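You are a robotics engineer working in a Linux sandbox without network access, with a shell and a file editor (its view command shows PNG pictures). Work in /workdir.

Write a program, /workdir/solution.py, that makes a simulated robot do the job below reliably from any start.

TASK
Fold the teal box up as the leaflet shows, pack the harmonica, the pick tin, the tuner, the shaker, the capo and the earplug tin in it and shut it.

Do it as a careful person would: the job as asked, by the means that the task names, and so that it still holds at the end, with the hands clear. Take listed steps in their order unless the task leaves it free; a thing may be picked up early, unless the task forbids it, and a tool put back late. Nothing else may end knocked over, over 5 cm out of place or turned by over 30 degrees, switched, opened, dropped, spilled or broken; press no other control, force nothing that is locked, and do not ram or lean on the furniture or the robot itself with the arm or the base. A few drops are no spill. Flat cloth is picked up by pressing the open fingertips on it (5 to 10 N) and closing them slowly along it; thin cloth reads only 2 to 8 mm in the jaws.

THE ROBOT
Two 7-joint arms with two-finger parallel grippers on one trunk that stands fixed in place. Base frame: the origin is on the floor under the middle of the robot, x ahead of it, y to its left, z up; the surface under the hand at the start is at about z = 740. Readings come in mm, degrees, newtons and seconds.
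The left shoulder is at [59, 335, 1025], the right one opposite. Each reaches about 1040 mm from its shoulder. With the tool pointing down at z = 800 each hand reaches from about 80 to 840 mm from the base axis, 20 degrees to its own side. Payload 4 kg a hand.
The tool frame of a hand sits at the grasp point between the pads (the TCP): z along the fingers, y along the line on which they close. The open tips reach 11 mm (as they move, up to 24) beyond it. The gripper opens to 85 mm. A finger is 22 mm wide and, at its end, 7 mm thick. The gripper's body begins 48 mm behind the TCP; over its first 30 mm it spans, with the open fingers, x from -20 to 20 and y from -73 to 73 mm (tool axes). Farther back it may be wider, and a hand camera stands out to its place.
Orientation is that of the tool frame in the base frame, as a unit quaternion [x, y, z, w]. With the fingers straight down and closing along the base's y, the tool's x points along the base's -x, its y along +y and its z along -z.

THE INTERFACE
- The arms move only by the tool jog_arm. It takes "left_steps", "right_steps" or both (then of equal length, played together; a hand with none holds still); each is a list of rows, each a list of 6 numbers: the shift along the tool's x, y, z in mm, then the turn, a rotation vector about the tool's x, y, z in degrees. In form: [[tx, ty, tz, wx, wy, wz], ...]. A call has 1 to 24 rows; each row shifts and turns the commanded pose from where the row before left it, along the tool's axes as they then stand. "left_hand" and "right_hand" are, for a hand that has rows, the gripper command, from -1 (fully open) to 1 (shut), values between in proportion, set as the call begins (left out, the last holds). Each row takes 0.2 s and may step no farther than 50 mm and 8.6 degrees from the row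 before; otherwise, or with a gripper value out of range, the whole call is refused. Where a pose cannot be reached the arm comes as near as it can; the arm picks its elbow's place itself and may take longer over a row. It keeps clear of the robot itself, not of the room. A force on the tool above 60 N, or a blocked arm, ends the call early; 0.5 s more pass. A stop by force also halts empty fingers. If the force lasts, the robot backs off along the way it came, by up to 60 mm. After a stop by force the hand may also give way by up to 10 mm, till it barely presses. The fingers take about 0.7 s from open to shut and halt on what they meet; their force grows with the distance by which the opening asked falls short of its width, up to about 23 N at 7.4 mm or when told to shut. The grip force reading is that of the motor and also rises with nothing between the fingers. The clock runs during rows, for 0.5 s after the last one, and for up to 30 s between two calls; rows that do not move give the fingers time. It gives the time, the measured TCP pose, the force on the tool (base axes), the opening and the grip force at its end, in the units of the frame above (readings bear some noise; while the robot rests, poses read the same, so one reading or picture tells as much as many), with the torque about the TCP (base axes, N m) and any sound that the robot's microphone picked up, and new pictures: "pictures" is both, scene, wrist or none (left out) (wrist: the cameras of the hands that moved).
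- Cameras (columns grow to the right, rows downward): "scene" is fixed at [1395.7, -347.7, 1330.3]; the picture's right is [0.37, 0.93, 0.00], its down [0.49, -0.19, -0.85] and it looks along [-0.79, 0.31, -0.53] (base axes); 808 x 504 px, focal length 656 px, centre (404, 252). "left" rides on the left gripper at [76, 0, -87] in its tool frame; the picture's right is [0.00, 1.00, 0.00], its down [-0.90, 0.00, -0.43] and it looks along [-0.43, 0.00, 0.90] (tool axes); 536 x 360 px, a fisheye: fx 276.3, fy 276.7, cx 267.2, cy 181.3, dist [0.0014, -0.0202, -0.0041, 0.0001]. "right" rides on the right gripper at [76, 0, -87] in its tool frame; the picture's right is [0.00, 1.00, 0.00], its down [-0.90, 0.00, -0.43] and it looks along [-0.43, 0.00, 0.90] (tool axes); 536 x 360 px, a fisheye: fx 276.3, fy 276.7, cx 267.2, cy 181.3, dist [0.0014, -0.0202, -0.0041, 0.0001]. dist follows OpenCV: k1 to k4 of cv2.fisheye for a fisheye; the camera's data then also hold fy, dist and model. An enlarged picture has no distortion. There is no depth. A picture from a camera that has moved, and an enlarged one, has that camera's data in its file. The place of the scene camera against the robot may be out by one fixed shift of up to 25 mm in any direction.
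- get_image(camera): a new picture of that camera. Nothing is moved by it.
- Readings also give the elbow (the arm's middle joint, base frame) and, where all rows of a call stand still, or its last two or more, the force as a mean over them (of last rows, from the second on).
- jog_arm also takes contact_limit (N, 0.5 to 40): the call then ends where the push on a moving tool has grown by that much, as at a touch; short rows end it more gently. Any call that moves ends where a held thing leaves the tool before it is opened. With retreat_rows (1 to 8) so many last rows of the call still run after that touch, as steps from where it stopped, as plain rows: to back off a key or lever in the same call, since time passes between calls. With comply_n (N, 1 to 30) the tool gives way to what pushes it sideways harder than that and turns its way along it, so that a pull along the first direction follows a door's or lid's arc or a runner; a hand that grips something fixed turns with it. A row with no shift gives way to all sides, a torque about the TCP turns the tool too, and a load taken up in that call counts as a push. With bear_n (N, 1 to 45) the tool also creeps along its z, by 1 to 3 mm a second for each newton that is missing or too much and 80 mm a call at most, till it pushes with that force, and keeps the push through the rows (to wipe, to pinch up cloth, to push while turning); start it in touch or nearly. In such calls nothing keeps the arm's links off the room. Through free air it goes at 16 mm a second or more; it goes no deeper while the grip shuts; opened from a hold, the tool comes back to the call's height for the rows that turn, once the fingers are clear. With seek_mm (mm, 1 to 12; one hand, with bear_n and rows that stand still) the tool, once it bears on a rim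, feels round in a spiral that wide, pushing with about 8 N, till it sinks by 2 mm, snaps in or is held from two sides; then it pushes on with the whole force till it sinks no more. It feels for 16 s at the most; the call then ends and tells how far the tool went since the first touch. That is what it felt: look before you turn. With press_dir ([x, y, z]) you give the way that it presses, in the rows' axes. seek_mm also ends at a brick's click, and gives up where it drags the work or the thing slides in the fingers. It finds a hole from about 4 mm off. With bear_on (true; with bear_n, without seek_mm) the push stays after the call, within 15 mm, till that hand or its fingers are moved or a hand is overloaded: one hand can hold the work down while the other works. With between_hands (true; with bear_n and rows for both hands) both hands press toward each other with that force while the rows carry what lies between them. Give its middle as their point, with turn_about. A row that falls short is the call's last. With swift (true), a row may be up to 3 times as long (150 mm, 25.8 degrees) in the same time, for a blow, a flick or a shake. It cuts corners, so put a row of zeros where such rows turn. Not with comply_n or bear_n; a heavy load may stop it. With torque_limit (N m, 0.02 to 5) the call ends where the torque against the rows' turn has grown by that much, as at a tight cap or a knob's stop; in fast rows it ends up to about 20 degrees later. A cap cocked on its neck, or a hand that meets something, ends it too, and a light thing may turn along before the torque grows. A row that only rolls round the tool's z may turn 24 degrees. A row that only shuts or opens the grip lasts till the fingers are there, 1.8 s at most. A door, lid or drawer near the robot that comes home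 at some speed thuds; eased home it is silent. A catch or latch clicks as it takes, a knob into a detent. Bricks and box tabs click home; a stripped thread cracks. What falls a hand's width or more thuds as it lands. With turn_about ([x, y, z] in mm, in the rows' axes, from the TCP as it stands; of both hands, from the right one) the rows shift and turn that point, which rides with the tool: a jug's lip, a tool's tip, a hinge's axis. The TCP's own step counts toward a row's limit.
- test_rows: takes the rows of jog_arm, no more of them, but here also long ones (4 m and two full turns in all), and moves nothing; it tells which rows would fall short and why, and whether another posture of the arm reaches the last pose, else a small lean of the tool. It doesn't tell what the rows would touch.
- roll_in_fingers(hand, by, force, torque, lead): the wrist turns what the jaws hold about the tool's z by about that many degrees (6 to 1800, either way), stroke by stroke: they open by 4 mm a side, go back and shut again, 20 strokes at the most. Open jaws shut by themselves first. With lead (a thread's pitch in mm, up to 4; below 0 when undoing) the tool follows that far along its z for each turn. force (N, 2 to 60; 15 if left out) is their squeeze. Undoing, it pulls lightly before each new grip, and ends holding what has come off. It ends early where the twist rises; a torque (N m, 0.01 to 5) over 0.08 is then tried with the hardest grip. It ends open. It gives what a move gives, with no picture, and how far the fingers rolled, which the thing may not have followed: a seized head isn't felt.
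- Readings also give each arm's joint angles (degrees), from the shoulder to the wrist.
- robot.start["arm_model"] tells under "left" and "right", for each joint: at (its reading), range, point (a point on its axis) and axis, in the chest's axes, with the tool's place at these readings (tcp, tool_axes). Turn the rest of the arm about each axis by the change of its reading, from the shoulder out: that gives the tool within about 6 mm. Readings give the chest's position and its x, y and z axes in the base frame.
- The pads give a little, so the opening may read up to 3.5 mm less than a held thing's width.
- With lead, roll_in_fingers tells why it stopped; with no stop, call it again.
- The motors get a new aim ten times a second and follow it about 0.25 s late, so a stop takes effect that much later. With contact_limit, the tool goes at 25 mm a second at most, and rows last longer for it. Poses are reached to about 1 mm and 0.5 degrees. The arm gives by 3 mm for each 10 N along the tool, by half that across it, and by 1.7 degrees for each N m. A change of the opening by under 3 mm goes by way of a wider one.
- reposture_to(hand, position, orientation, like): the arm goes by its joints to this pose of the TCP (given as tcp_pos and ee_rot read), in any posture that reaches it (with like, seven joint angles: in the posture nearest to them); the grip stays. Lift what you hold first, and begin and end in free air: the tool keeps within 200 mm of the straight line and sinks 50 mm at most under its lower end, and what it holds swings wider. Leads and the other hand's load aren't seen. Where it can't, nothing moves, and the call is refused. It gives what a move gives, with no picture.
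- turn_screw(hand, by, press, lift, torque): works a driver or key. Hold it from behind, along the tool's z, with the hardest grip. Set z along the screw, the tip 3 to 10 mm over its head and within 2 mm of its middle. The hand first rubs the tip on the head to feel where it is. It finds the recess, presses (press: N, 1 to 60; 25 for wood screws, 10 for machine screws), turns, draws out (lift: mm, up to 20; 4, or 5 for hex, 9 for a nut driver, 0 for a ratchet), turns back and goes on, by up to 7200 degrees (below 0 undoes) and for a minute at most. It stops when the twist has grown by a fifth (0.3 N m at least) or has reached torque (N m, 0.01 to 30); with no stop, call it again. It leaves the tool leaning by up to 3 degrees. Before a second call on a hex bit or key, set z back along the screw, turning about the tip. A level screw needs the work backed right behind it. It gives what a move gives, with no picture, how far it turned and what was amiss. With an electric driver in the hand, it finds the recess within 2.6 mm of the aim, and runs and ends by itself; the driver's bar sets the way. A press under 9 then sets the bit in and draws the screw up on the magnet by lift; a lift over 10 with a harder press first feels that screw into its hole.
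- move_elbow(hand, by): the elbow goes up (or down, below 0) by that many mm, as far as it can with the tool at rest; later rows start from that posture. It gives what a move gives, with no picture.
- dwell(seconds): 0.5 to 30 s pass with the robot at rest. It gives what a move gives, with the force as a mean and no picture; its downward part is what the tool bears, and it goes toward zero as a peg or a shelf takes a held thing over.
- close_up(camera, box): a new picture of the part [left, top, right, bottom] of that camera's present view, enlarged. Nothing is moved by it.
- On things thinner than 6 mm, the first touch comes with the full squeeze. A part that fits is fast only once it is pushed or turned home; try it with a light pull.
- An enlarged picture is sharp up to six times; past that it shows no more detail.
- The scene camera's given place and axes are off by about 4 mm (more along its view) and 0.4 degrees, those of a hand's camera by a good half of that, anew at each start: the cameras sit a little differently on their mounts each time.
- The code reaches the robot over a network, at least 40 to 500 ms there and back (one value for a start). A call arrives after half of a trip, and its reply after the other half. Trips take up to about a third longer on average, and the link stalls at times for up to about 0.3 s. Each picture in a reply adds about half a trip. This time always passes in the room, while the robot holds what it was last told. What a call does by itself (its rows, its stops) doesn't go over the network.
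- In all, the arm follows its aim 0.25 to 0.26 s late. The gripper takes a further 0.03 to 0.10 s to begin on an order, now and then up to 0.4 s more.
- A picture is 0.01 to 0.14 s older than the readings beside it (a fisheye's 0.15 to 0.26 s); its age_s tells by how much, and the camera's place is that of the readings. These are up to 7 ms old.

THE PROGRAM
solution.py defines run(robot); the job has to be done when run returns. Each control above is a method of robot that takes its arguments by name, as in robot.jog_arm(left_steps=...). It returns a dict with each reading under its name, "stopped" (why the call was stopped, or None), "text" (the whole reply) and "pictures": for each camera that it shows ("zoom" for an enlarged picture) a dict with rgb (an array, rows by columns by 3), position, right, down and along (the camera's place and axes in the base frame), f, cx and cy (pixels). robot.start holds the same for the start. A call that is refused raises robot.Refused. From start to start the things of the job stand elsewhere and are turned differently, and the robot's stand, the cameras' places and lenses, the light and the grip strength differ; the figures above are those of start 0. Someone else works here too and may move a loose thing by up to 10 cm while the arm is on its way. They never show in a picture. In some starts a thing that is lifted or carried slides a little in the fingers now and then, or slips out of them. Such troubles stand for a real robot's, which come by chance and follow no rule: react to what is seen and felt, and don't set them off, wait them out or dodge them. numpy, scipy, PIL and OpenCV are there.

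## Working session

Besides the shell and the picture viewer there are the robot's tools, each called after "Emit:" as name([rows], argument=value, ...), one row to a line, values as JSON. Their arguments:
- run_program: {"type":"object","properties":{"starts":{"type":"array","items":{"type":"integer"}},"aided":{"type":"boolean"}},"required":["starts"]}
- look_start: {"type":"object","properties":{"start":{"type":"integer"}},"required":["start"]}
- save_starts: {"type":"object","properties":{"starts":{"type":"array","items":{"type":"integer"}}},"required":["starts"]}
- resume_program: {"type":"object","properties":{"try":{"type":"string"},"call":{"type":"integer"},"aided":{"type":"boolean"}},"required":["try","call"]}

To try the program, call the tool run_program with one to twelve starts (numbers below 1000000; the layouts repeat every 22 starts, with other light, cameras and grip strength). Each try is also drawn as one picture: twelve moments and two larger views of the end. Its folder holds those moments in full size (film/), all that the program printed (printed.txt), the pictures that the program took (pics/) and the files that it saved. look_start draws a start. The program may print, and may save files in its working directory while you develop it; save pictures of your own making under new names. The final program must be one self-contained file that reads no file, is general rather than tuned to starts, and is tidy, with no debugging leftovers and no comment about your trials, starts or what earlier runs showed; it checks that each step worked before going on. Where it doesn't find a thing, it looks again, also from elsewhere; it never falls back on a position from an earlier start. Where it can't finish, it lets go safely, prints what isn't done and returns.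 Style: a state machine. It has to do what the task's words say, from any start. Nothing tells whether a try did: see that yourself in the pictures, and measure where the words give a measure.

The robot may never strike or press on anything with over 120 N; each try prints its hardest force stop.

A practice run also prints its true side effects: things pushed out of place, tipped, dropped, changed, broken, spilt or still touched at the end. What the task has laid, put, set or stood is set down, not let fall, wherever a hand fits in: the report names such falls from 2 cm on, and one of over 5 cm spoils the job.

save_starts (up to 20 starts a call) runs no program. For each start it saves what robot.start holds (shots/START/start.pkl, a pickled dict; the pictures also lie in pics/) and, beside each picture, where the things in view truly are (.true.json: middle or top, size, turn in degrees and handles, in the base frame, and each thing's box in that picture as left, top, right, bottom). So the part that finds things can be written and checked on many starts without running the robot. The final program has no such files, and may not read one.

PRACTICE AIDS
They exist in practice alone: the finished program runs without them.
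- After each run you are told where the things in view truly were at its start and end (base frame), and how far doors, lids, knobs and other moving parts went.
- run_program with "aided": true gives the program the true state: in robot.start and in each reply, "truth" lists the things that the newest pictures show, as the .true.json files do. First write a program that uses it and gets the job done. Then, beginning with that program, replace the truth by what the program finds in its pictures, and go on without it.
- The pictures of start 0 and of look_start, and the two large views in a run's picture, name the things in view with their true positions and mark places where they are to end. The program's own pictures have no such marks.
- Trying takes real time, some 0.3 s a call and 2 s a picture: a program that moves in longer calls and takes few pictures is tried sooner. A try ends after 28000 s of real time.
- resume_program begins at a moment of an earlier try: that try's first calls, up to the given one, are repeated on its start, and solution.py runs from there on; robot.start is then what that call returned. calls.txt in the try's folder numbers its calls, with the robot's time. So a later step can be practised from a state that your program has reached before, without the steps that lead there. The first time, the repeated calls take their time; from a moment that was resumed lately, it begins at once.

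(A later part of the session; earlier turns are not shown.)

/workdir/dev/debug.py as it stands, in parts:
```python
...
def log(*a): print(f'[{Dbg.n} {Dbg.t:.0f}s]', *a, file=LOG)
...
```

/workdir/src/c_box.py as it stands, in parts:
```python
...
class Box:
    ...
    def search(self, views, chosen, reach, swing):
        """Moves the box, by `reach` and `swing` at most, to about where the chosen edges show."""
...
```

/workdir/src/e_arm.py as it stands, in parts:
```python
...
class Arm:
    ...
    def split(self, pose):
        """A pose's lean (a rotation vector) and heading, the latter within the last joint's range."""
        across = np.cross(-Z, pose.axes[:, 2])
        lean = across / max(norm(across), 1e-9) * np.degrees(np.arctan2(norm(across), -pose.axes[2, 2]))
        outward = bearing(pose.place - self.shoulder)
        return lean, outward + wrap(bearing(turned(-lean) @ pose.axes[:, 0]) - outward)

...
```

```bash
cd /workdir; cat dev/st.sh dev/f.sh; cat dev/build.py; cat dev/debug.py; dev/st.sh 044 | head -150
```

```text
#!/bin/bash
for d in /workdir/runs/$1*; do echo "== $(basename $d): $(grep STATE $d/log.txt | sed -E 's/^\[([0-9]+) .*STATE ([a-z ]+) .*/\2@\1/; s/ N.*@/@/' | tr '\n' ',')"; grep "FAILED\|END\|!!" $d/log.txt | sed -E 's/ e \[[^]]*\]//g; s/; the commanded pose is now the measured one//; s/ +/ /g' | cut -c1-200; done
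#!/bin/bash
# f.sh RUN from to : compact log lines
awk -v a=$2 -v b=$3 '{n=substr($1,2)+0} n>=a&&n<=b' /workdir/runs/$1/log.txt | sed -E 's/ e \[[^]]*\]//g; s/; the commanded.*//; s/ +/ /g' | cut -c1-${4:-150}
"""python dev/build.py [final] [override] [stop=STATE] [maxfail=N] [exp=FILE] [probe=f1,f2] [resume=RUNDIR:STATE[:k] | resume=RUNDIR:CALL] [at=CALL]"""
import sys,glob,pickle,base64
A=dict((a.split('=')+[1])[:2] for a in sys.argv[1:])
s='\n\n'.join(open(f).read() for f in sorted(glob.glob('/workdir/src/*.py')))
if 'final' not in A:
    res=None
    if 'resume' in A:
        d,st,*k=A['resume'].split(':')
        sn=[x for x in pickle.load(open(f'/workdir/runs/{d}/dbg.pkl','rb'))['snaps'] if (x[1]==st and len(x)==3) or str(x[0])==st][int(k[0]) if k else 0][:3]
        if 'at' in A: sn=(int(A['at']),)+sn[1:]
        print('resume at call',sn[0],sn[1]);res=base64.b64encode(pickle.dumps(sn))
    s+=f"\nOVERRIDE={'override' in A};PROBE={A.get('probe')!r};STOP={A.get('stop')!r};MAXFAIL={A.get('maxfail',99)};RESUME={res!r}\n"+open('/workdir/dev/debug.py').read()
    if 'exp' in A: s+=open(A['exp']).read()
compile(s,'s','exec');open('/workdir/solution.py','w').write(s);print(len(s.split('\n')),'lines')


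# ================================================================ development hooks
import pickle, base64, sys, traceback, time, copy
np.set_printoptions(suppress=True, precision=1, linewidth=220)
class Dbg:
    n = 0; truth = {}; fresh = {}; views = []; looks = []; snaps = []; t = 0; fits = []
LOG = open('log.txt', 'w', buffering=1)
def log(*a): print(f'[{Dbg.n} {Dbg.t:.0f}s]', *a, file=LOG)
KNOWN = ('time', 'stops so far', 'left_', 'right_', 'chest', 'left joints allow', 'right joints allow')
def short(n): return ''.join(w[0] for w in n.replace('wing', 'Wing').split())
def tname(n): return n.replace('teal box ', '').replace('left', 'near').replace('right', 'far').replace('lid ', '')
def where():
    return '/'.join(dict.fromkeys(f'{f.name}' for f in traceback.extract_stack() if f.name not in ('<module>', 'run', 'run_from', 'w', 'g', 'call', 'follow', 'where', 'main') and f.filename == where.__code__.co_filename))
class Rob:
    def __init__(s, r): s.r = r; s.start = r.start; s.Refused = r.Refused
    def __getattr__(s, f):
        def g(**k):
            Dbg.n += 1
            r = getattr(s.r, f)(**k); Dbg.t = r.get('time', Dbg.t)
            for t in [t for t in r.get('truth') or [] if t['name'].startswith('teal box') or t['name'] in KINDS]: Dbg.truth[tname(t['name'])] = Dbg.fresh[tname(t['name'])] = t
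            if f not in ('get_image', 'close_up'):
                ex = [l for l in r['text'].split('\n') if not l.startswith(KNOWN) and 'as much as was asked' not in l]
                o = ''; c = getattr(Dbg, 'cell', None)
                for h in ('left', 'right'):
                    if h + '_steps' in k and c and c.box:
                        R = Rotation.from_quat(r[h + '_ee_rot']).as_matrix()
                        o += f" {h[0].upper()} tip {c.box.local(vec(*r[h + '_tcp_pos']) + 24 * R[:, 2])} F {vec(*r[h + '_contact_force']) @ c.box.axes} g {r[h + '_gripper_width']:.0f} e {vec(*r[h + '_elbow']).astype(int)}"
                log('  .', where(), ' '.join(o.split()), ('!! ' + ' / '.join(ex)[:300]) if ex else '')
                if PROBE and any(p in where() for p in PROBE.split(',')) and f == 'jog_arm':
                    Dbg.fresh = {}; c.scene_view()
                    log('    probe', f'v{len(Dbg.views) - 1}', ' '.join(f"{short(k)}={t['now']:.0f}" for k, t in sorted(Dbg.fresh.items()) if abs(t.get('now', 0)) > 2))
            return r
        return g
_init = View.__init__
def init(s, picture, mount, blocks):
    _init(s, picture, mount, blocks); s.id = len(Dbg.views)
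    cam = [c for c, m in Dbg.cell.mounts.items() if m is mount][0]
    Dbg.views.append(dict(n=Dbg.n, cam=cam, pic={k: v for k, v in picture.items() if k != 'rgb'}, blocks=blocks, truth=dict(Dbg.truth), where=where(),
                          jpg=cv2.imencode('.jpg', picture['rgb'], [cv2.IMWRITE_JPEG_QUALITY, 97, cv2.IMWRITE_JPEG_SAMPLING_FACTOR, cv2.IMWRITE_JPEG_SAMPLING_FACTOR_444])[1]))
View.__init__ = init
_bfit = Box.fit
def bfit(s, *a, **k):
    s.share = _bfit(s, *a, **k); return s.share
Box.fit = bfit
_track = Box.track
def track(s, views, *a):
    before = dict(s.state); t0 = time.process_time(); ok = _track(s, views, *a); T = {k: t['now'] for k, t in Dbg.fresh.items() if 'now' in t}
    if 'teal box' in Dbg.fresh:
        b = Dbg.fresh['teal box']; T.update(x=b['centre'][0], y=b['centre'][1], yaw=b['yaw'])
    Dbg.fresh = {}
    Dbg.looks.append(dict(views=[v.id for v in views], args=a, before=before, after=dict(s.state), truth=T, where=where(), n=Dbg.n, override=OVERRIDE, locked=s.locked))
    log('LOOK', where(), f'v{views[0].id}', [short(x) for x in a[0]][:3], ok, f"q {getattr(s, 'share', 0):.2f} {time.process_time() - t0:.1f}s", ' '.join(f"{short(k) if k in PANELS else k}={v:.0f}" + (f"({T[k]:.0f})" if k in T and abs(T[k] - v) > 1.6 else '') for k, v in s.state.items() if abs(v) > 2 or abs(T.get(k, 0)) > 2))
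    if OVERRIDE: s.state.update(T); return True
    return ok
Box.track = track
_tfit = Thing.fit
def tfit(s, views, *a):
    b = s.place.copy(); _tfit(s, views, *a); t = Dbg.truth.get(s.name); w = where()
    Dbg.fits.append(dict(name=s.name, before=b, after=s.place.copy(), size=s.size, foot=s.foot, score=s.score, views=[v.id for v in views], truth=t, where=w, args=a))
    if s.seen or 'find_thing' not in w:
        log(' fit', w.replace('/tfit', ''), f'v{views[-1].id}', s.name, s.place, f'{s.score:.2f}', f"err {s.place[:2] - t['centre'][:2]} {wrap(s.place[2] - t['yaw'], 180):.0f} z {t['foot_top_z']} tilt {t['tilt']}" if t else '')
    return s
Thing.fit = tfit
def snap(cell, name, *extra):
    d = dict(box=cell.box and dict(cell.box.state), table=cell.table and dict(cell.table.__dict__), place=cell.place, mounts=cell.mounts, packed=cell.packed,
             things={n: (t.place, t.size, t.foot) for n, t in cell.things.items()}, holding=[k for k, v in globals().items() if v is cell.holding and k.startswith('HOLD')], aims=[tuple(a.aim) for a in cell.arms])
    Dbg.snaps.append((Dbg.n, name, copy.deepcopy(d), *extra)); Dbg.state = name
_look = Cell.look
def look(s, *a, **k):
    r = _look(s, *a, **k); snap(s, Dbg.state, 'look'); return r
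Cell.look = look
def prep(cell): pass
def wrapped(name, work):
    def w(cell):
        snap(cell, name); log('STATE', name, cell.place)
        if name == STOP or Dbg.fails > MAXFAIL: raise SystemExit
        try: work(cell)
        except (Failed, cell.robot.Refused) as e: log('FAILED', name, e); Dbg.fails += 1; raise
    return w
Dbg.fails = 0
for k, v in STATES.items(): STATES[k] = v._replace(work=wrapped(k, v.work))
def run(robot):
    robot = Rob(robot); state = 'survey'
    extra = 'left_tcp_pos' not in robot.start
    if extra: robot.start = robot.dwell(seconds=.5)
    cell = Dbg.cell = Cell(robot)
    try:
        if RESUME:
            Dbg.n, state, d = pickle.loads(base64.b64decode(RESUME))
            Dbg.n += extra; cell.box = Box(0, 0, 0); cell.box.state = {k: d['box'][k] for k in cell.box.state}; cell.box.locked = cell.box['wall top'] > 80; cell.table = Table.__new__(Table); cell.table.__dict__ = d['table']
            cell.place, cell.mounts, cell.packed = d['place'], d['mounts'], d['packed']
            cell.things = {n: Thing(n, *t) for n, t in d['things'].items()}; cell.holding = globals()[d['holding'][0]] if d['holding'] else None
            for a, p in zip(cell.arms, d['aims']): a.aim = Pose(*p)
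            cell.scene = cell.view('scene'); Dbg.state = state; prep(cell)
        state = run_from(cell, state); log('END', state); print('END', state)
    except SystemExit: log('END stopped')
    except Exception: log('END crash', traceback.format_exc()); print(traceback.format_exc()[-600:])
    pickle.dump(dict(views=Dbg.views, looks=Dbg.looks, snaps=Dbg.snaps, mounts=cell.mounts, fits=Dbg.fits), open('dbg.pkl', 'wb'))
== 044_start132: survey@0,make room@32,centre@84,sides@111,ears@166,front wall@213,lid flaps@293,pack@370,look again@498,pack@508,shut@574,
[281 450s] . front_wall/seat_tabs/press L tip [-51.7 -64.4 50.4] F [-1.5 2.5 41.3] g 0 !! heard: click, click
[495 754s] FAILED pack the left hand fell short of its aim
[622 949s] END done
== 044_start134: survey@0,make room@32,centre@63,sides@101,ears@155,front wall@203,lid flaps@283,pack@337,shut@520,
[271 437s] . front_wall/seat_tabs/press L tip [-50.4 -64.6 50.5] F [-0.7 3.5 41.4] g 0 !! heard: click, click
[567 869s] END done
== 044_start135: survey@0,make room@32,look again@42,make room@52,centre@99,sides@126,ears@181,front wall@229,lid flaps@307,pack@363,shut@536,
[40 85s] . make_room/set_down/travel R tip [-249. -86.4 40.8] F [ 0.8 0.3 -1.4] g 0 !! stopped in row 11 (right hand): the held thing left the tool
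[40 85s] FAILED make room the right hand stopped in row 11 (right hand): the held thing left the tool
[295 493s] . front_wall/seat_tabs/press L tip [-51.2 -64.8 50.6] F [-0.5 2.5 42. ] g 0 !! heard: click, click
[574 896s] . shut/tuck_flap R tip [ 1.2 -30.3 78.2] F [ 0.7 -3.5 1.3] g 46 !! stopped in row 3 (right hand): the held thing left the tool
[585 918s] END done
== 044_start137: survey@0,make room@32,centre@47,sides@107,ears@161,front wall@209,lid flaps@291,pack@348,shut@494,
[279 506s] . front_wall/seat_tabs/press L tip [-50.9 -65.1 50.3] F [-0.3 3.2 42.6] g 0 !! heard: click, click
[544 940s] END done
== 044_start140: survey@0,make room@32,centre@78,sides@105,ears@158,front wall@206,clear again@273,front wall@283,lid flaps@324,pack@381,shut@552,
[258 478s] . front_wall/roll_over R tip [ 0.3 -58. 43.7] F [-0.7 -0.1 0.7] g 40 !! stopped in row 2 (right hand): the held thing left the tool
[259 479s] . front_wall/roll_over R tip [ -0. -56.6 40.4] F [-0.4 -1.1 2.7] g 40 !! stopped in row 3 (right hand): the held thing left the tool
[266 494s] FAILED front wall the rolled front wall is 38 mm thick
[300 571s] . front_wall/roll_over R tip [ 0.4 -61.3 3. ] F [ 0.6 2.7 -0.3] g 24 !! stopped in row 2 (right hand): the held thing left the tool
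[312 594s] . front_wall/seat_tabs/press L tip [-50.7 -65. 50.6] F [-3. 4.7 42.8] g 0 !! heard: click, click
[592 1069s] . shut/tuck_flap R tip [ 0.8 -30.5 69.3] F [ 0.1 -3.6 1. ] g 46 !! stopped in row 7 (right hand): the held thing left the tool
[603 1092s] END done
== 044_start142: survey@0,make room@32,centre@78,sides@105,ears@161,front wall@209,lid flaps@292,pack@351,shut@552,
[280 452s] . front_wall/seat_tabs/press L tip [-52.9 -64.5 50.1] F [-2.2 2.5 42.6] g 0 !! heard: click, click
[600 910s] END done
== 044_start143: survey@0,make room@32,look again@57,make room@67,centre@83,sides@110,ears@164,front wall@212,lid flaps@292,pack@346,shut@519,
[55 121s] . make_room/set_down/travel L tip [-343.5 -17.1 34.9] F [ 0.1 -0. -0.1] g 0 !! stopped in row 11 (left hand): the held thing left the tool
[55 121s] FAILED make room the left hand stopped in row 11 (left hand): the held thing left the tool
[280 548s] . front_wall/seat_tabs/press L tip [-51.3 -65.1 50.1] F [-0.3 2. 43. ] g 0 !! heard: click, click
[557 1026s] . shut/tuck_flap R tip [ -0.4 -28.9 72.8] F [-1.2 -3.3 2.7] g 46 !! stopped in row 5 (right hand): the held thing left the tool
[568 1050s] END done
== 044_start144: survey@0,make room@32,centre@78,sides@105,ears@160,front wall@207,lid flaps@287,clear again@298,lid flaps@324,clear again@363,clear again@368,lid flaps@378,clear again@394,lid flaps@404,clear again@416,
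[260 444s] . front_wall/roll_over R tip [ 0.6 -57.3 38. ] F [-0.8 -1.7 1.2] g 40 !! stopped in row 4 (right hand): the held thing left the tool
[275 468s] . front_wall/seat_tabs/press L tip [-52.1 -64.8 50.4] F [-0.5 1.7 42.3] g 0 !! heard: click, click
[296 498s] . lid_flaps/draw_back/make_room/set_down/travel R tip [-219.4 175.2 17.9] F [0.6 0.5 0.1] g 0 !! stopped in row 2 (right hand): the held thing left the tool
[296 498s] FAILED lid flaps the right hand stopped in row 2 (right hand): the held thing left the tool
[359 613s] . lid_flaps/crease/fold_flap/lift_edge/descend/approach/travel L tip [-120.3 212.2 87.9] F [ 0.6 0.5 -0.2] g 0 !! the left upper arm leant on something, up to 25 N / stopped in row 4 (left 
[359 613s] FAILED lid flaps the left hand stopped in row 4 (left hand): the arm was blocked (upper arm on something outside)
[360 615s] . let_go/shift L tip [-135.5 204.3 125.1] F [ 0.3 -0.1 -0.8] g 0 !! the left upper arm leant on something, up to 50 N / hardest press of base, trunk or arm so far: 48 N
[361 617s] . let_go/shift L tip [-137.6 188.3 129.3] F [-0.7 0.4 -0.1] g 0 !! the left upper arm leant on something, up to 57 N / hardest press of base, trunk or arm so far: 49 N / stopped in row 2 (l
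[362 618s] . let_go/shift L tip [-150.5 188.6 167.8] F [-0.1 -0.2 0.2] g 0 !! hardest press of base, trunk or arm so far: 49 N
[363 620s] . let_go/shift L tip [-153.9 183.9 243.8] F [-0.4 0.6 0.2] g 0 !! the left forearm leant on something, up to 58 N / hardest press of base, trunk or arm so far: 57 N / stopped in row 5 (left
[364 623s] . clear_again/look_again/tour/travel R tip [ -75.7 -114.5 366.9] F [ 0.1 0.3 -0.6] g 85 !! the left forearm leant on something, up to 13 N / hardest press of base, trunk or arm so far: 57 N
[365 626s] . clear_again/look_again/tour/travel L tip [-143.3 171.6 276.4] F [-0. -1. 0.6] g 85 !! the left forearm leant on something, up to 71 N / hardest press of base, trunk or arm so far: 71 N / 
[365 626s] FAILED clear again the left hand stopped in row 3 (left hand): the arm was blocked (forearm on something outside)
[366 628s] . let_go/raise_elbow !! hardest press of base, trunk or arm so far: 71 N
[367 629s] . let_go/release/ease_off/shift R tip [ -72.8 -112.9 374. ] F [ 0.8 -0.8 0.3] g 85 !! hardest press of base, trunk or arm so far: 71 N
[368 630s] . let_go/release/ease_off/shift R tip [ -73.4 -113.1 426. ] F [-1.4 -0.8 0.1] g 85 !! hardest press of base, trunk or arm so far: 71 N
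[369 632s] . clear_again/look_again/tour/travel L tip [-64.7 225.3 366.9] F [-0.2 0. 1. ] g 85 !! hardest press of base, trunk or arm so far: 71 N
[370 634s] . clear_again/look_again/tour/travel R tip [ -77.8 -115.5 366.1] F [0.5 0.3 0.5] g 85 !! hardest press of base, trunk or arm so far: 71 N
[374 637s] . clear_again/look_again/tour/travel L tip [193.3 171.6 369.3] F [ 0.3 -0.7 0. ] g 85 !! hardest press of base, trunk or arm so far: 71 N
[375 640s] . clear_again/look_again/tour/travel R tip [ 181.3 -125.3 367.2] F [ 0.2 -0.4 -0.7] g 85 !! hardest press of base, trunk or arm so far: 71 N
[379 656s] . lid_flaps/crease/hold/approach/travel L tip [ 3.2 283.7 126.3] F [-0.6 -0.9 0. ] g 0 !! the left upper arm leant on something, up to 45 N / hardest press of base, trunk or arm so far: 71 
[380 661s] . lid_flaps/crease/hold/approach/travel R tip [ 1.2 176.3 29.7] F [-0. -0.3 0.7] g 0 !! the left upper arm leant on something, up to 42 N / hardest press of base, trunk or arm so far: 71 N
[381 662s] . lid_flaps/crease/hold/settle R tip [ 0.9 175.9 9.9] F [ 1. -0.3 0.1] g 0 !! the left upper arm leant on something, up to 42 N / hardest press of base, trunk or arm so far: 71 N
[382 663s] . lid_flaps/crease/hold/settle R tip [ 0.2 175.6 9.2] F [-0.5 0.6 0.5] g 0 !! the left upper arm leant on something, up to 40 N / hardest press of base, trunk or arm so far: 71 N
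[383 665s] . lid_flaps/crease/hold/press R tip [ -0.6 175.1 4.1] F [-1.3 -0.5 32. ] g 0 !! the left upper arm leant on something, up to 40 N / hardest press of base, trunk or arm so far: 71 N
[387 668s] . lid_flaps/crease/fold_flap/lift_edge/descend/approach/travel L tip [ 7.3 280.3 129.2] F [-0.4 1.7 0.1] g 0 !! the left upper arm leant on something, up to 76 N / hardest press of base, tr
[387 668s] FAILED lid flaps the left hand stopped in row 4 (left hand): the arm was blocked (upper arm on something outside)
[388 670s] . let_go/shift L tip [ 7.2 277.8 169.9] F [-0.3 -0.7 0.3] g 0 !! the left upper arm leant on something, up to 6 N / hardest press of base, trunk or arm so far: 75 N
[389 672s] . let_go/shift L tip [ 6.2 277. 299.2] F [0. 0.2 0.3] g 0 !! hardest press of base, trunk or arm so far: 75 N
[390 674s] . let_go/raise_elbow !! hardest press of base, trunk or arm so far: 75 N
[391 675s] . let_go/release/ease_off/shift R tip [ 0.2 173.7 4.4] F [-1.6 -2.8 8.9] g 0 !! hardest press of base, trunk or arm so far: 75 N
[392 677s] . let_go/release/ease_off/shift R tip [ 0. 173.5 49. ] F [-0.6 -0.3 0.2] g 0 !! hardest press of base, trunk or arm so far: 75 N
[393 679s] . let_go/shift R tip [ -1.4 151. 81.2] F [ 0. 0.2 -1.1] g 0 !! hardest press of base, trunk or arm so far: 75 N
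[394 681s] . let_go/shift R tip [ -1.1 149.7 211.5] F [ 0.5 0.5 -0.1] g 0 !! hardest press of base, trunk or arm so far: 75 N
[395 684s] . clear_again/look_again/tour/travel R tip [ -74.9 -117.1 366.9] F [-0.9 0. 0.1] g 85 !! hardest press of base, trunk or arm so far: 75 N
[396 687s] . clear_again/look_again/tour/travel L tip [-65.3 225.4 369.4] F [0.3 0.5 0.6] g 85 !! hardest press of base, trunk or arm so far: 75 N
[400 690s] . clear_again/look_again/tour/travel L tip [194.2 169.8 370. ] F [ 1.3 -0.5 0. ] g 85 !! hardest press of base, trunk or arm so far: 75 N
[401 693s] . clear_again/look_again/tour/travel R tip [ 178.5 -126.5 366.2] F [ 0.1 0.2 -0.3] g 85 !! hardest press of base, trunk or arm so far: 75 N
[405 708s] . lid_flaps/crease/hold/approach/travel L tip [ -0.7 287.9 116.1] F [-0.6 -0.3 -0.1] g 0 !! hardest press of base, trunk or arm so far: 75 N
[406 712s] . lid_flaps/crease/hold/approach/travel R tip [ 1.3 176.1 31. ] F [ 0.2 -0.6 0. ] g 0 !! hardest press of base, trunk or arm so far: 75 N
[407 713s] . lid_flaps/crease/hold/settle R tip [ 1. 176. 11.] F [-0.7 0.2 0.1] g 0 !! hardest press of base, trunk or arm so far: 75 N
[408 714s] . lid_flaps/crease/hold/settle R tip [ 0.4 174.9 9.2] F [-0.3 0.9 -0.8] g 0 !! hardest press of base, trunk or arm so far: 75 N
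[409 716s] . lid_flaps/crease/hold/press R tip [ -0.6 173.9 4.3] F [-1.4 -0.4 31.7] g 0 !! hardest press of base, trunk or arm so far: 75 N
[413 720s] . lid_flaps/crease/fold_flap/lift_edge/descend/approach/travel L tip [ 4. 288.5 117.3] F [ 0.2 -0.2 1.9] g 0 !! the left upper arm leant on something, up to 77 N / hardest press of base, tr
[413 720s] FAILED lid flaps the left hand stopped in row 8 (left hand): the arm was blocked (upper arm on something outside)
[414 722s] . let_go/shift L tip [ 4.5 279.1 145.7] F [-0.3 -1. 0. ] g 0 !! the left upper arm leant on something, up to 70 N / hardest press of base, trunk or arm so far: 75 N / stopped in row 5 (left
[415 723s] . let_go/shift L tip [ 3.2 274.1 191.5] F [-0.1 0.7 0.8] g 0 !! the left upper arm leant on something, up to 35 N / hardest press of base, trunk or arm so far: 75 N
[416 726s] . let_go/shift L tip [ 3.8 270.5 245.9] F [-0.7 -0.1 0.4] g 0 !! the left upper arm leant on something, up to 80 N / hardest press of base, trunk or arm so far: 78 N / stopped in row 4 (lef
[416 726s] END stopped
== 044_start146: survey@0,make room@32,centre@78,sides@105,ears@158,front wall@205,lid flaps@286,pack@341,look again@422,pack@432,shut@539,
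[257 406s] . front_wall/roll_over R tip [ 0.5 -56. 40.8] F [ 1.7 -0.4 2. ] g 42 !! stopped in row 4 (right hand): the held thing left the tool
[258 407s] . front_wall/roll_over R tip [ 0.2 -58.5 39.7] F [ 0. -0.3 3.4] g 38 !! stopped in row 1 (right hand): the held thing left the tool
[274 431s] . front_wall/seat_tabs/press L tip [-52.2 -65.7 50.3] F [-3.6 2.2 43.7] g 0 !! heard: click, click
[419 631s] FAILED pack the left hand fell short of its aim
[588 883s] END done
== 044_start148: survey@0,make room@32,centre@77,sides@104,ears@157,front wall@204,lid flaps@284,pack@396,look again@419,pack@429,shut@630,
[272 480s] . front_wall/seat_tabs/press L tip [-51.9 -65.6 50.5] F [-1.3 0. 41.4] g 0 !! heard: click, click
[416 724s] . pack/pick_up/travel R tip [-12.6 230. 139.5] F [0.2 0. 0.2] g 42 !! right hand out of reach, approached as far as the arm can: row 14 (row 14: the arm would meet the other arm; short by 9
[416 724s] FAILED pack the right hand fell short of its aim
[677 1141s] END done
== 044_start149: survey@0,make room@32,centre@71,sides@98,ears@153,front wall@201,lid flaps@281,pack@338,look again@409,pack@419,shut@550,
[252 403s] . front_wall/roll_over R tip [ -1. -57.1 38.4] F [-1.1 -1.5 2.9] g 40 !! stopped in row 4 (right hand): the held thing left the tool
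[255 407s] . front_wall/roll_over R tip [ 0.6 -56.1 26.6] F [-0.3 2.3 2.5] g 37 !! stopped in row 3 (right hand): the held thing left the tool
[270 430s] . front_wall/seat_tabs/grip R tip [ 24.6 -68.8 10.3] F [ 0.3 0.3 -0.6] g 16 !! heard: click, click
[407 629s] . pack/travel R tip [94.8 17.2 71.3] F [-0.2 0.2 -0.3] g 0 !! stopped in row 12 (right hand): the held thing left the tool
[407 629s] FAILED pack the right hand stopped in row 12 (right hand): the held thing left the tool
[599 912s] END done
== 044_start151: survey@0,make room@32,centre@47,sides@74,ears@131,front wall@180,lid flaps@266,pack@321,shut@493,
[240 454s] . front_wall/roll_over R tip [ 1.3 -56.4 19.1] F [1.6 2.9 0.5] g 36 !! stopped in row 3 (right hand): the held thing left the tool
[241 455s] . front_wall/roll_over R tip [ 0.6 -56.7 14. ] F [-0.1 2.5 1.2] g 35 !! stopped in row 2 (right hand): the held thing left the tool
[254 478s] . front_wall/seat_tabs/press L tip [-51.6 -64.4 50.3] F [ 0.2 0.9 42.3] g 0 !! heard: click, click
[541 968s] END done
```

```bash
cd /workdir; cat src/f_plan.py; awk '{n=substr($1,2)+0} n>=488&&n<=499' runs/044_start132/log.txt | cut -c1-330; echo; awk '{n=substr($1,2)+0} n>=412&&n<=423' runs/044_start146/log.txt | cut -c1-330; echo; awk '{n=substr($1,2)+0} n>=410&&n<=420' runs/044_start148/log.txt | cut -c1-400
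```

```text
# ---------------------------------------------------------------- where things go

WORK_ZONE = mirrored([(40, -215), (160, -135), (185, -20), (178, 215), (95, 300), (20, 330)])
FOOTING = mirrored([(10, -135), (110, -85), (175, 10), (170, 230), (90, 305), (10, 348)])
WRIST_SPOTS = {"left": [(160, 195), (138, 112), (-174, 195)], "right": [(172, 10), (-140, -115)]}
GRID = MAP[::2, ::2]
INSIDE = laid(rectangle(190, 130), 0, 1.5, 0)
Slot = namedtuple("Slot", "u v turn after")
SLOTS = {                       # `after`: the things whose place the fingers could not reach later
    "harmonica": Slot(-65.5, 1.0, 90, set()),
    "pick tin": Slot(57.4, -22.5, 90, set()),
    "earplug tin": Slot(59.5, 29.6, 90, set()),
    "capo": Slot(-8.0, -32.4, 0, set()),
    "shaker": Slot(-22.8, 17.5, 90, {"harmonica", "capo"}),
    "tuner": Slot(16.8, 20.5, 90, {"shaker", "pick tin", "earplug tin"}),
}


def choose_place(table, things, arms):
    """Where to fold the box: on the free table, within reach of both hands, with few things in the way."""
    options = []
    for yaw in range(-60, 61, 5):
        room = table.margin(GRID[..., None, :] + laid(FOOTING, 0, 0, yaw)).min(-1)
        for arm in arms:
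            wrists = GRID[..., None, :] + laid(WRIST_SPOTS[arm.name], 0, 0, yaw)
            stretch = np.linalg.norm(wrists - arm.shoulder[:2], axis=-1)
            room = np.minimum(room, np.minimum(REACH[1] - stretch.max(-1), stretch.min(-1) - REACH[0]))
        crowd = sum(gap_between(laid(WORK_ZONE, 0, 0, yaw), thing.outline(), GRID) < 0 for thing in things)
        cost = 10 * (-room).clip(0) - 0.5 * room.clip(0, 12) + 6 * crowd + abs(yaw) + 0.1 * abs(GRID[..., 0] - 530)
        options.append((cost.min(), (*GRID.reshape(-1, 2)[cost.argmin()], yaw)))
    return vec(*min(options)[1])


def lengthwise(thing):
    return thing.name == "tuner"


def grip_width(thing):
    return thing.size[0 if lengthwise(thing) else 1]


def grip_turn(thing):
    """The hand's heading, taken from the thing's long axis."""
    return 90 * lengthwise(thing)


def finger_outline(thing, place, play):
    """What the fingers cover when they stand around a thing with that much play."""
    return laid(rectangle(24, grip_width(thing) + play + 12), *place[:2], place[2] + grip_turn(thing))


def grip_pose(arm, thing, place, foot):
    """The hand upright around a thing, with the wrist turned the shorter way."""
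    outward = bearing(place[:2] - arm.shoulder[:2])
    heading = outward + wrap(place[2] + grip_turn(thing) - outward, 180)
    return pose_at(vec(*place[:2], TABLE + foot + 7.5), pointing(heading), (0, 0, tip_length(grip_width(thing))))


def clearance(outline, obstacles, shifts=(0, 0)):
    return np.min([gap_between(outline, obstacle, shifts) for obstacle in obstacles], 0)


def within_reach(arm, spots):
    stretch = np.linalg.norm(spots - arm.shoulder[:2], axis=-1)
    return (stretch > REACH[0] + 15) & (stretch < REACH[1] - 20)


def plan_nudge(thing, obstacles):
    """The shortest stroke that makes room for the fingers around a thing."""
    strokes = np.vstack([circle(2 * length) for length in range(5, 41, 3)])
    gaps = [clearance(outline, obstacles, strokes) for outline in (thing.outline(), finger_outline(thing, thing.place, 14))]
    return strokes[np.argmax(np.min(gaps, 0).clip(max=2) - 0.03 * np.linalg.norm(strokes, axis=1))]


def plan_stroke(thing, obstacles, table, arms):
    """The next straight stroke that slides a thing, around the obstacles, to where it can be picked up."""
    room = np.minimum(clearance(rectangle(1, 1), obstacles, GRID), table.margin(GRID) - 15)
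    radius = np.hypot(*thing.size[:2]) / 2
    goal = (room > max(radius, 42) + 8) & np.any([within_reach(arm, GRID) for arm in arms], 0)
    toll = 0.3 * (radius + 6 - room).clip(0)
    to_go = np.where(goal, 0.0, 1e4)
    for _ in range(130):
        nearer = ndimage.grey_erosion(to_go, structure=-np.hypot(*np.mgrid[-1:2, -1:2]))
        to_go = np.minimum(to_go, nearer + toll)
    strokes = np.vstack([laid(circle(2 * length), 0, 0, turn) for length in range(15, 111, 5) for turn in (0, 7.5)])
    cells = (thing.place[:2] + np.linspace(0, 1, 12)[:, None, None] * strokes - GRID[0, 0]) / (2 * CELL)
    tolls, rest = (ndimage.map_coordinates(chart, cells.transpose(2, 0, 1), order=1, mode="nearest")
                   for chart in (toll, to_go))
    return strokes[np.argmin(np.linalg.norm(strokes, axis=1) / (2 * CELL) * (0.8 + tolls.mean(0)) + rest[-1])]
[488 746s]  fit pack/pick_up/slide/recheck v141 shaker [1025.5   87.    -3.4] 0.49 err [14.5 -2. ] -0 z [740.0, 761.0] tilt 0
[489 748s]   . pack/pick_up/slide L tip [501.1 174.9 60.5] F [ 0.5 -0.1 0.5] g 71 e [ 469 242 1073] 
[490 748s]  fit pack/pick_up/slide/recheck v142 shaker [1007.    91.5   -2.2] 0.40 err [-4.   2.5] 1 z [740.0, 761.0] tilt 0
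[491 749s]   . pack/pick_up/slide/recheck/shift L tip [406.2 197.8 107.2] F [ 0.2 -0.5 -1.4] g 85 e [ 422 237 1214] 
[493 751s]   . pack/pick_up/slide/recheck/shift L tip [348.6 211.3 176.9] F [ 0.4 0. -0.3] g 85 e [ 373 247 1293] 
[494 751s]  fit pack/pick_up/slide/recheck/find_thing v144 shaker [1011.5   88.5   -2.2] 0.81 err [ 0.5 -0.5] 1 z [740.0, 761.0] tilt 0
[494 751s]  fit pack/pick_up/slide/recheck/find_thing v144 shaker [1009.5   89.5    9. ] 0.45 err [-1.5  0.5] 12 z [740.0, 761.0] tilt 0
[494 751s]  fit pack/pick_up/slide/recheck/find_thing v144 shaker [1011.5   88.5   -2.2] 0.81 err [ 0.5 -0.5] 1 z [740.0, 761.0] tilt 0
[494 751s]  fit pack/pick_up/slide/recheck/find_thing v144 shaker [1009.5   89.5    9. ] 0.45 err [-1.5  0.5] 12 z [740.0, 761.0] tilt 0
[495 754s]   . pack/pick_up/slide/travel L tip [488.7 177.7 94.6] F [-0.1 -0.3 3.3] g 70 e [ 460 239 1118] 
[495 754s] FAILED pack the left hand fell short of its aim
[496 755s]   . let_go/grip L tip [485.8 178.9 82. ] F [ 0.9 -1.1 0.5] g 80 e [ 461 243 1115] 
[497 757s]   . let_go/shift L tip [451.7 186.2 101.5] F [ 0.4 -0.4 0.3] g 80 e [ 443 238 1172] 
[498 758s]   . let_go/shift L tip [453.9 185.4 231.3] F [ 0.6 -0.3 -0.8] g 80 e [ 419 253 1232] 
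[498 758s] STATE look again [530. -75.   0.]
[499 762s]   . look_again/tour/travel L tip [-97.5 226.7 367.2] F [0.2 0.9 0.5] g 85 e [ 109 314 1442] 

[412 623s]  fit pack/pick_up/slide/recheck v119 capo [1009.   123.5  -38.2] 0.47 err [ 7.  -3.5] -0 z [740.0, 759.0] tilt 0
[413 624s]   . pack/pick_up/slide L tip [483.2 180.6 46.5] F [ 0.1 -1.1 -1.8] g 70 e [ 465 247 1097] 
[414 624s]  fit pack/pick_up/slide/recheck v120 capo [997.5 129.  -38.2] 0.37 err [-4.5  2. ] -0 z [740.0, 759.0] tilt 0
[415 626s]   . pack/pick_up/slide/recheck/shift L tip [393.2 184. 111.5] F [-0.5 -0.3 -0.8] g 85 e [ 418 263 1236] 
[417 628s]   . pack/pick_up/slide/recheck/shift L tip [334.3 188.2 182.1] F [-0.3 -0.2 -0.3] g 85 e [ 368 280 1308] 
[418 628s]  fit pack/pick_up/slide/recheck/find_thing v122 capo [1003.5  126.   -38.2] 0.80 err [ 1.5 -1. ] -0 z [740.0, 759.0] tilt 0
[418 628s]  fit pack/pick_up/slide/recheck/find_thing v122 capo [994.5 127.  -39.4] 0.46 err [-7.5  0. ] -1 z [740.0, 759.0] tilt 0
[418 628s]  fit pack/pick_up/slide/recheck/find_thing v122 capo [1081.    82.    87.8] 0.50 err [ 79. -45.] -54 z [740.0, 759.0] tilt 0
[418 628s]  fit pack/pick_up/slide/recheck/find_thing v122 capo [1075.5   80.5   87.8] 0.49 err [ 73.5 -46.5] -54 z [740.0, 759.0] tilt 0
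[418 628s]  fit pack/pick_up/slide/recheck/find_thing v122 capo [1003.5  126.   -38.2] 0.80 err [ 1.5 -1. ] -0 z [740.0, 759.0] tilt 0
[418 628s]  fit pack/pick_up/slide/recheck/find_thing v122 capo [994.5 127.  -39.4] 0.46 err [-7.5  0. ] -1 z [740.0, 759.0] tilt 0
[419 631s]   . pack/pick_up/slide/travel L tip [479.4 180.6 90.4] F [ 1.1 -0. 4.1] g 70 e [ 455 248 1136] 
[419 631s] FAILED pack the left hand fell short of its aim
[420 632s]   . let_go/grip L tip [476.5 180.8 77. ] F [0.7 0.1 0.3] g 80 e [ 459 250 1129] 
[421 634s]   . let_go/shift L tip [444. 183.5 100.2] F [ 0.5 -0. 0.2] g 80 e [ 441 251 1181] 
[422 635s]   . let_go/shift L tip [445.4 183. 229. ] F [-0.6 0.1 -0.6] g 80 e [ 414 256 1236] 
[422 635s] STATE look again [505.  20. -10.]
[423 639s]   . look_again/tour/travel L tip [-108.9 194.4 364.2] F [ 0.9 0.2 -0.3] g 85 e [ 77 329 1445] 

[410 713s]   . pack/set_down L tip [ -5.2 322. 5.6] F [-0.2 0.1 2.2] g 34 e [ 351 270 1324] 
[411 714s]   . pack/set_down/grip L tip [ -5.4 322.3 4.4] F [-0.4 0.4 0. ] g 39 e [ 351 270 1324] 
[412 716s]   . pack/set_down L tip [ -5.4 322.5 75.7] F [-0.4 -0.2 0.5] g 39 e [ 313 281 1356] 
[413 717s]   . pack/set_down/shift L tip [ -5. 322.4 100.6] F [ 0.2 -0.2 -0.2] g 71 e [ 300 286 1367] 
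[414 717s]  fit pack/set_down/recheck v117 pick tin [525.5 176.    0. ] 0.81 err [-0.5  1. ] 0 z [740.0, 757.0] tilt 0
[415 720s]   . pack/pick_up/rest/travel L tip [-58. 325.6 345.5] F [ 0. -0.5 0.7] g 71 e [ 134 319 1440] 
[416 724s]   . pack/pick_up/travel R tip [-12.6 230. 139.5] F [0.2 0. 0.2] g 42 e [ 291 -119 1307] !! right hand out of reach, approached as far as the arm can: row 14 (row 14: the arm would meet the other arm; short by 9.0 mm and 0.0 degrees)
[416 724s] FAILED pack the right hand fell short of its aim
[417 725s]   . let_go/grip R tip [-12.1 229.9 140.1] F [-0.8 0.9 -0.1] g 52 e [ 291 -121 1310] 
[418 728s]   . let_go/shift R tip [-13.6 230.6 179.5] F [ 0.1 -0.5 -0.2] g 52 e [ 329 -170 1309] 
[419 731s]   . let_go/shift R tip [-14.5 230. 308.5] F [ 0.5 -1.3 0.2] g 52 e [ 336 -164 1295] 
[419 731s] STATE look again [ 530. -145.    0.]
[420 734s]   . look_again/tour/travel R tip [ -97.7 -117.3 367.5] F [ 0.1 -0.6 -0.2] g 85 e [ 75 -356 1446] 
```

```bash
cd /workdir; cat dev/x2.py; for d in runs/044_* runs/041_*; do python - "$d" <<'E'
import sys,re
L=open(sys.argv[1]+'/log.txt').read().split('\n')
pl=[l for l in L if 'STATE sides' in l][0].split('sides')[1]
best=(0,)
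for l in L:
    m=re.search(r'L tip.*?e \[([^\]]*)\]',l)
    if m:
        e=[int(x) for x in m[1].split()]
        if e[1]>best[0]: best=(e[1],e,l.split()[3][:60])
print(sys.argv[1][5:],pl,best[1:],sum('leant' in l for l in L))
E
done; grep -n "leant" runs/044_start144/log.txt | head -3 | cut -c1-220
```

```text
_db = draw_back
def draw_back(cell):
    if not hasattr(cell, 'injected'):
        cell.injected = True
        if int(abs(cell.robot.start['left_tcp_pos'][0] * 10)) % 4 == 0:
            log('INJECT'); print('INJECT'); p = cell.place; cell.place = p + (5, 45, 4); _db(cell); cell.place = p
    _db(cell)
044_start132  [530. -75.   0.] ([353, 361, 1325], 'lid_flaps/crease/fold_flap/lift_edge/shift') 0
044_start134  [530. -75.   0.] ([357, 381, 1316], 'lid_flaps/crease/fold_flap/lift_edge/descend/approach/travel') 0
044_start135  [530. -75.   0.] ([366, 389, 1306], 'lid_flaps/crease/fold_flap/lift_edge/descend/approach/travel') 0
044_start137  [530. -80.   0.] ([363, 395, 1309], 'shut/bring_lid_over/crease/loosen_lid/settle') 0
044_start140  [540. -80.   0.] ([379, 384, 1293], 'lid_flaps/crease/fold_flap/lift_edge/descend/approach/travel') 0
044_start142  [530. -75.   0.] ([360, 377, 1315], 'lid_flaps/crease/fold_flap/lift_edge/descend/approach/travel') 0
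044_start143  [500.  10.   0.] ([341, 413, 1330], 'lid_flaps/crease/fold_flap/lift_edge/settle') 0
044_start144  [500.  15.   0.] ([326, 547, 1266], 'let_go/shift') 17
044_start146  [505.  20. -10.] ([365, 386, 1308], 'shut/bring_lid_over/crease/loosen_lid/settle') 0
044_start148  [ 530. -145.    0.] ([364, 342, 1313], 'shut/bring_lid_over/crease/loosen_lid/settle') 0
044_start149  [530. -75.   0.] ([360, 381, 1314], 'lid_flaps/crease/fold_flap/lift_edge/shift') 0
044_start151  [535. -75.   0.] ([363, 368, 1314], 'lid_flaps/crease/fold_flap/lift_edge/descend/approach/travel') 0
041_start101  [500.  15.   0.] ([337, 362, 1341], 'shut/bring_lid_over/crease/loosen_lid/settle') 0
041_start102  [500.  15.   0.] ([342, 372, 1335], 'shut/bring_lid_over/crease/loosen_lid/settle') 0
041_start103  [530. -75.   0.] ([353, 347, 1324], 'shut/bring_lid_over/crease/loosen_lid/settle') 0
041_start105  [530. -80.   0.] ([352, 359, 1328], 'shut/bring_lid_over/crease/loosen_lid/descend/approach/trave') 0
041_start106  [530. -75.   0.] ([358, 333, 1322], 'shut/bring_lid_over/crease/loosen_lid/settle') 0
041_start107  [540. -85.   0.] ([365, 340, 1315], 'shut/bring_lid_over/crease/loosen_lid/settle') 0
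041_start108  [530. -70.   0.] ([105, 305, 1443], 'survey/calibrate/rest/travel') 0
041_start89  [535. -80.   0.] ([112, 301, 1441], 'survey/calibrate/rest/travel') 0
041_start93  [530. -75.   0.] ([359, 360, 1320], 'shut/bring_lid_over/crease/loosen_lid/settle') 0
041_start94  [545. -85.   0.] ([357, 340, 1319], 'shut/bring_lid_over/crease/loosen_lid/descend/approach/trave') 0
041_start95  [535. -75.  -5.] ([357, 343, 1322], 'shut/bring_lid_over/crease/loosen_lid/descend/approach/trave') 0
041_start97  [545. -85.   0.] ([349, 331, 1330], 'shut/bring_lid_over/crease/loosen_lid/descend/approach/trave') 0
339:[359 613s]   . lid_flaps/crease/fold_flap/lift_edge/descend/approach/travel L tip [-120.3 212.2 87.9] F [ 0.6 0.5 -0.2] g 0 e [ 352 545 1241] !! the left upper arm leant on something, up to 25 N / stopped in row 4 (l
341:[360 615s]   . let_go/shift L tip [-135.5 204.3 125.1] F [ 0.3 -0.1 -0.8] g 0 e [ 326 547 1266] !! the left upper arm leant on something, up to 50 N / hardest press of base, trunk or arm so far: 48 N
342:[361 617s]   . let_go/shift L tip [-137.6 188.3 129.3] F [-0.7 0.4 -0.1] g 0 e [ 330 529 1276] !! the left upper arm leant on something, up to 57 N / hardest press of base, trunk or arm so far: 49 N / stopped in row 
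```

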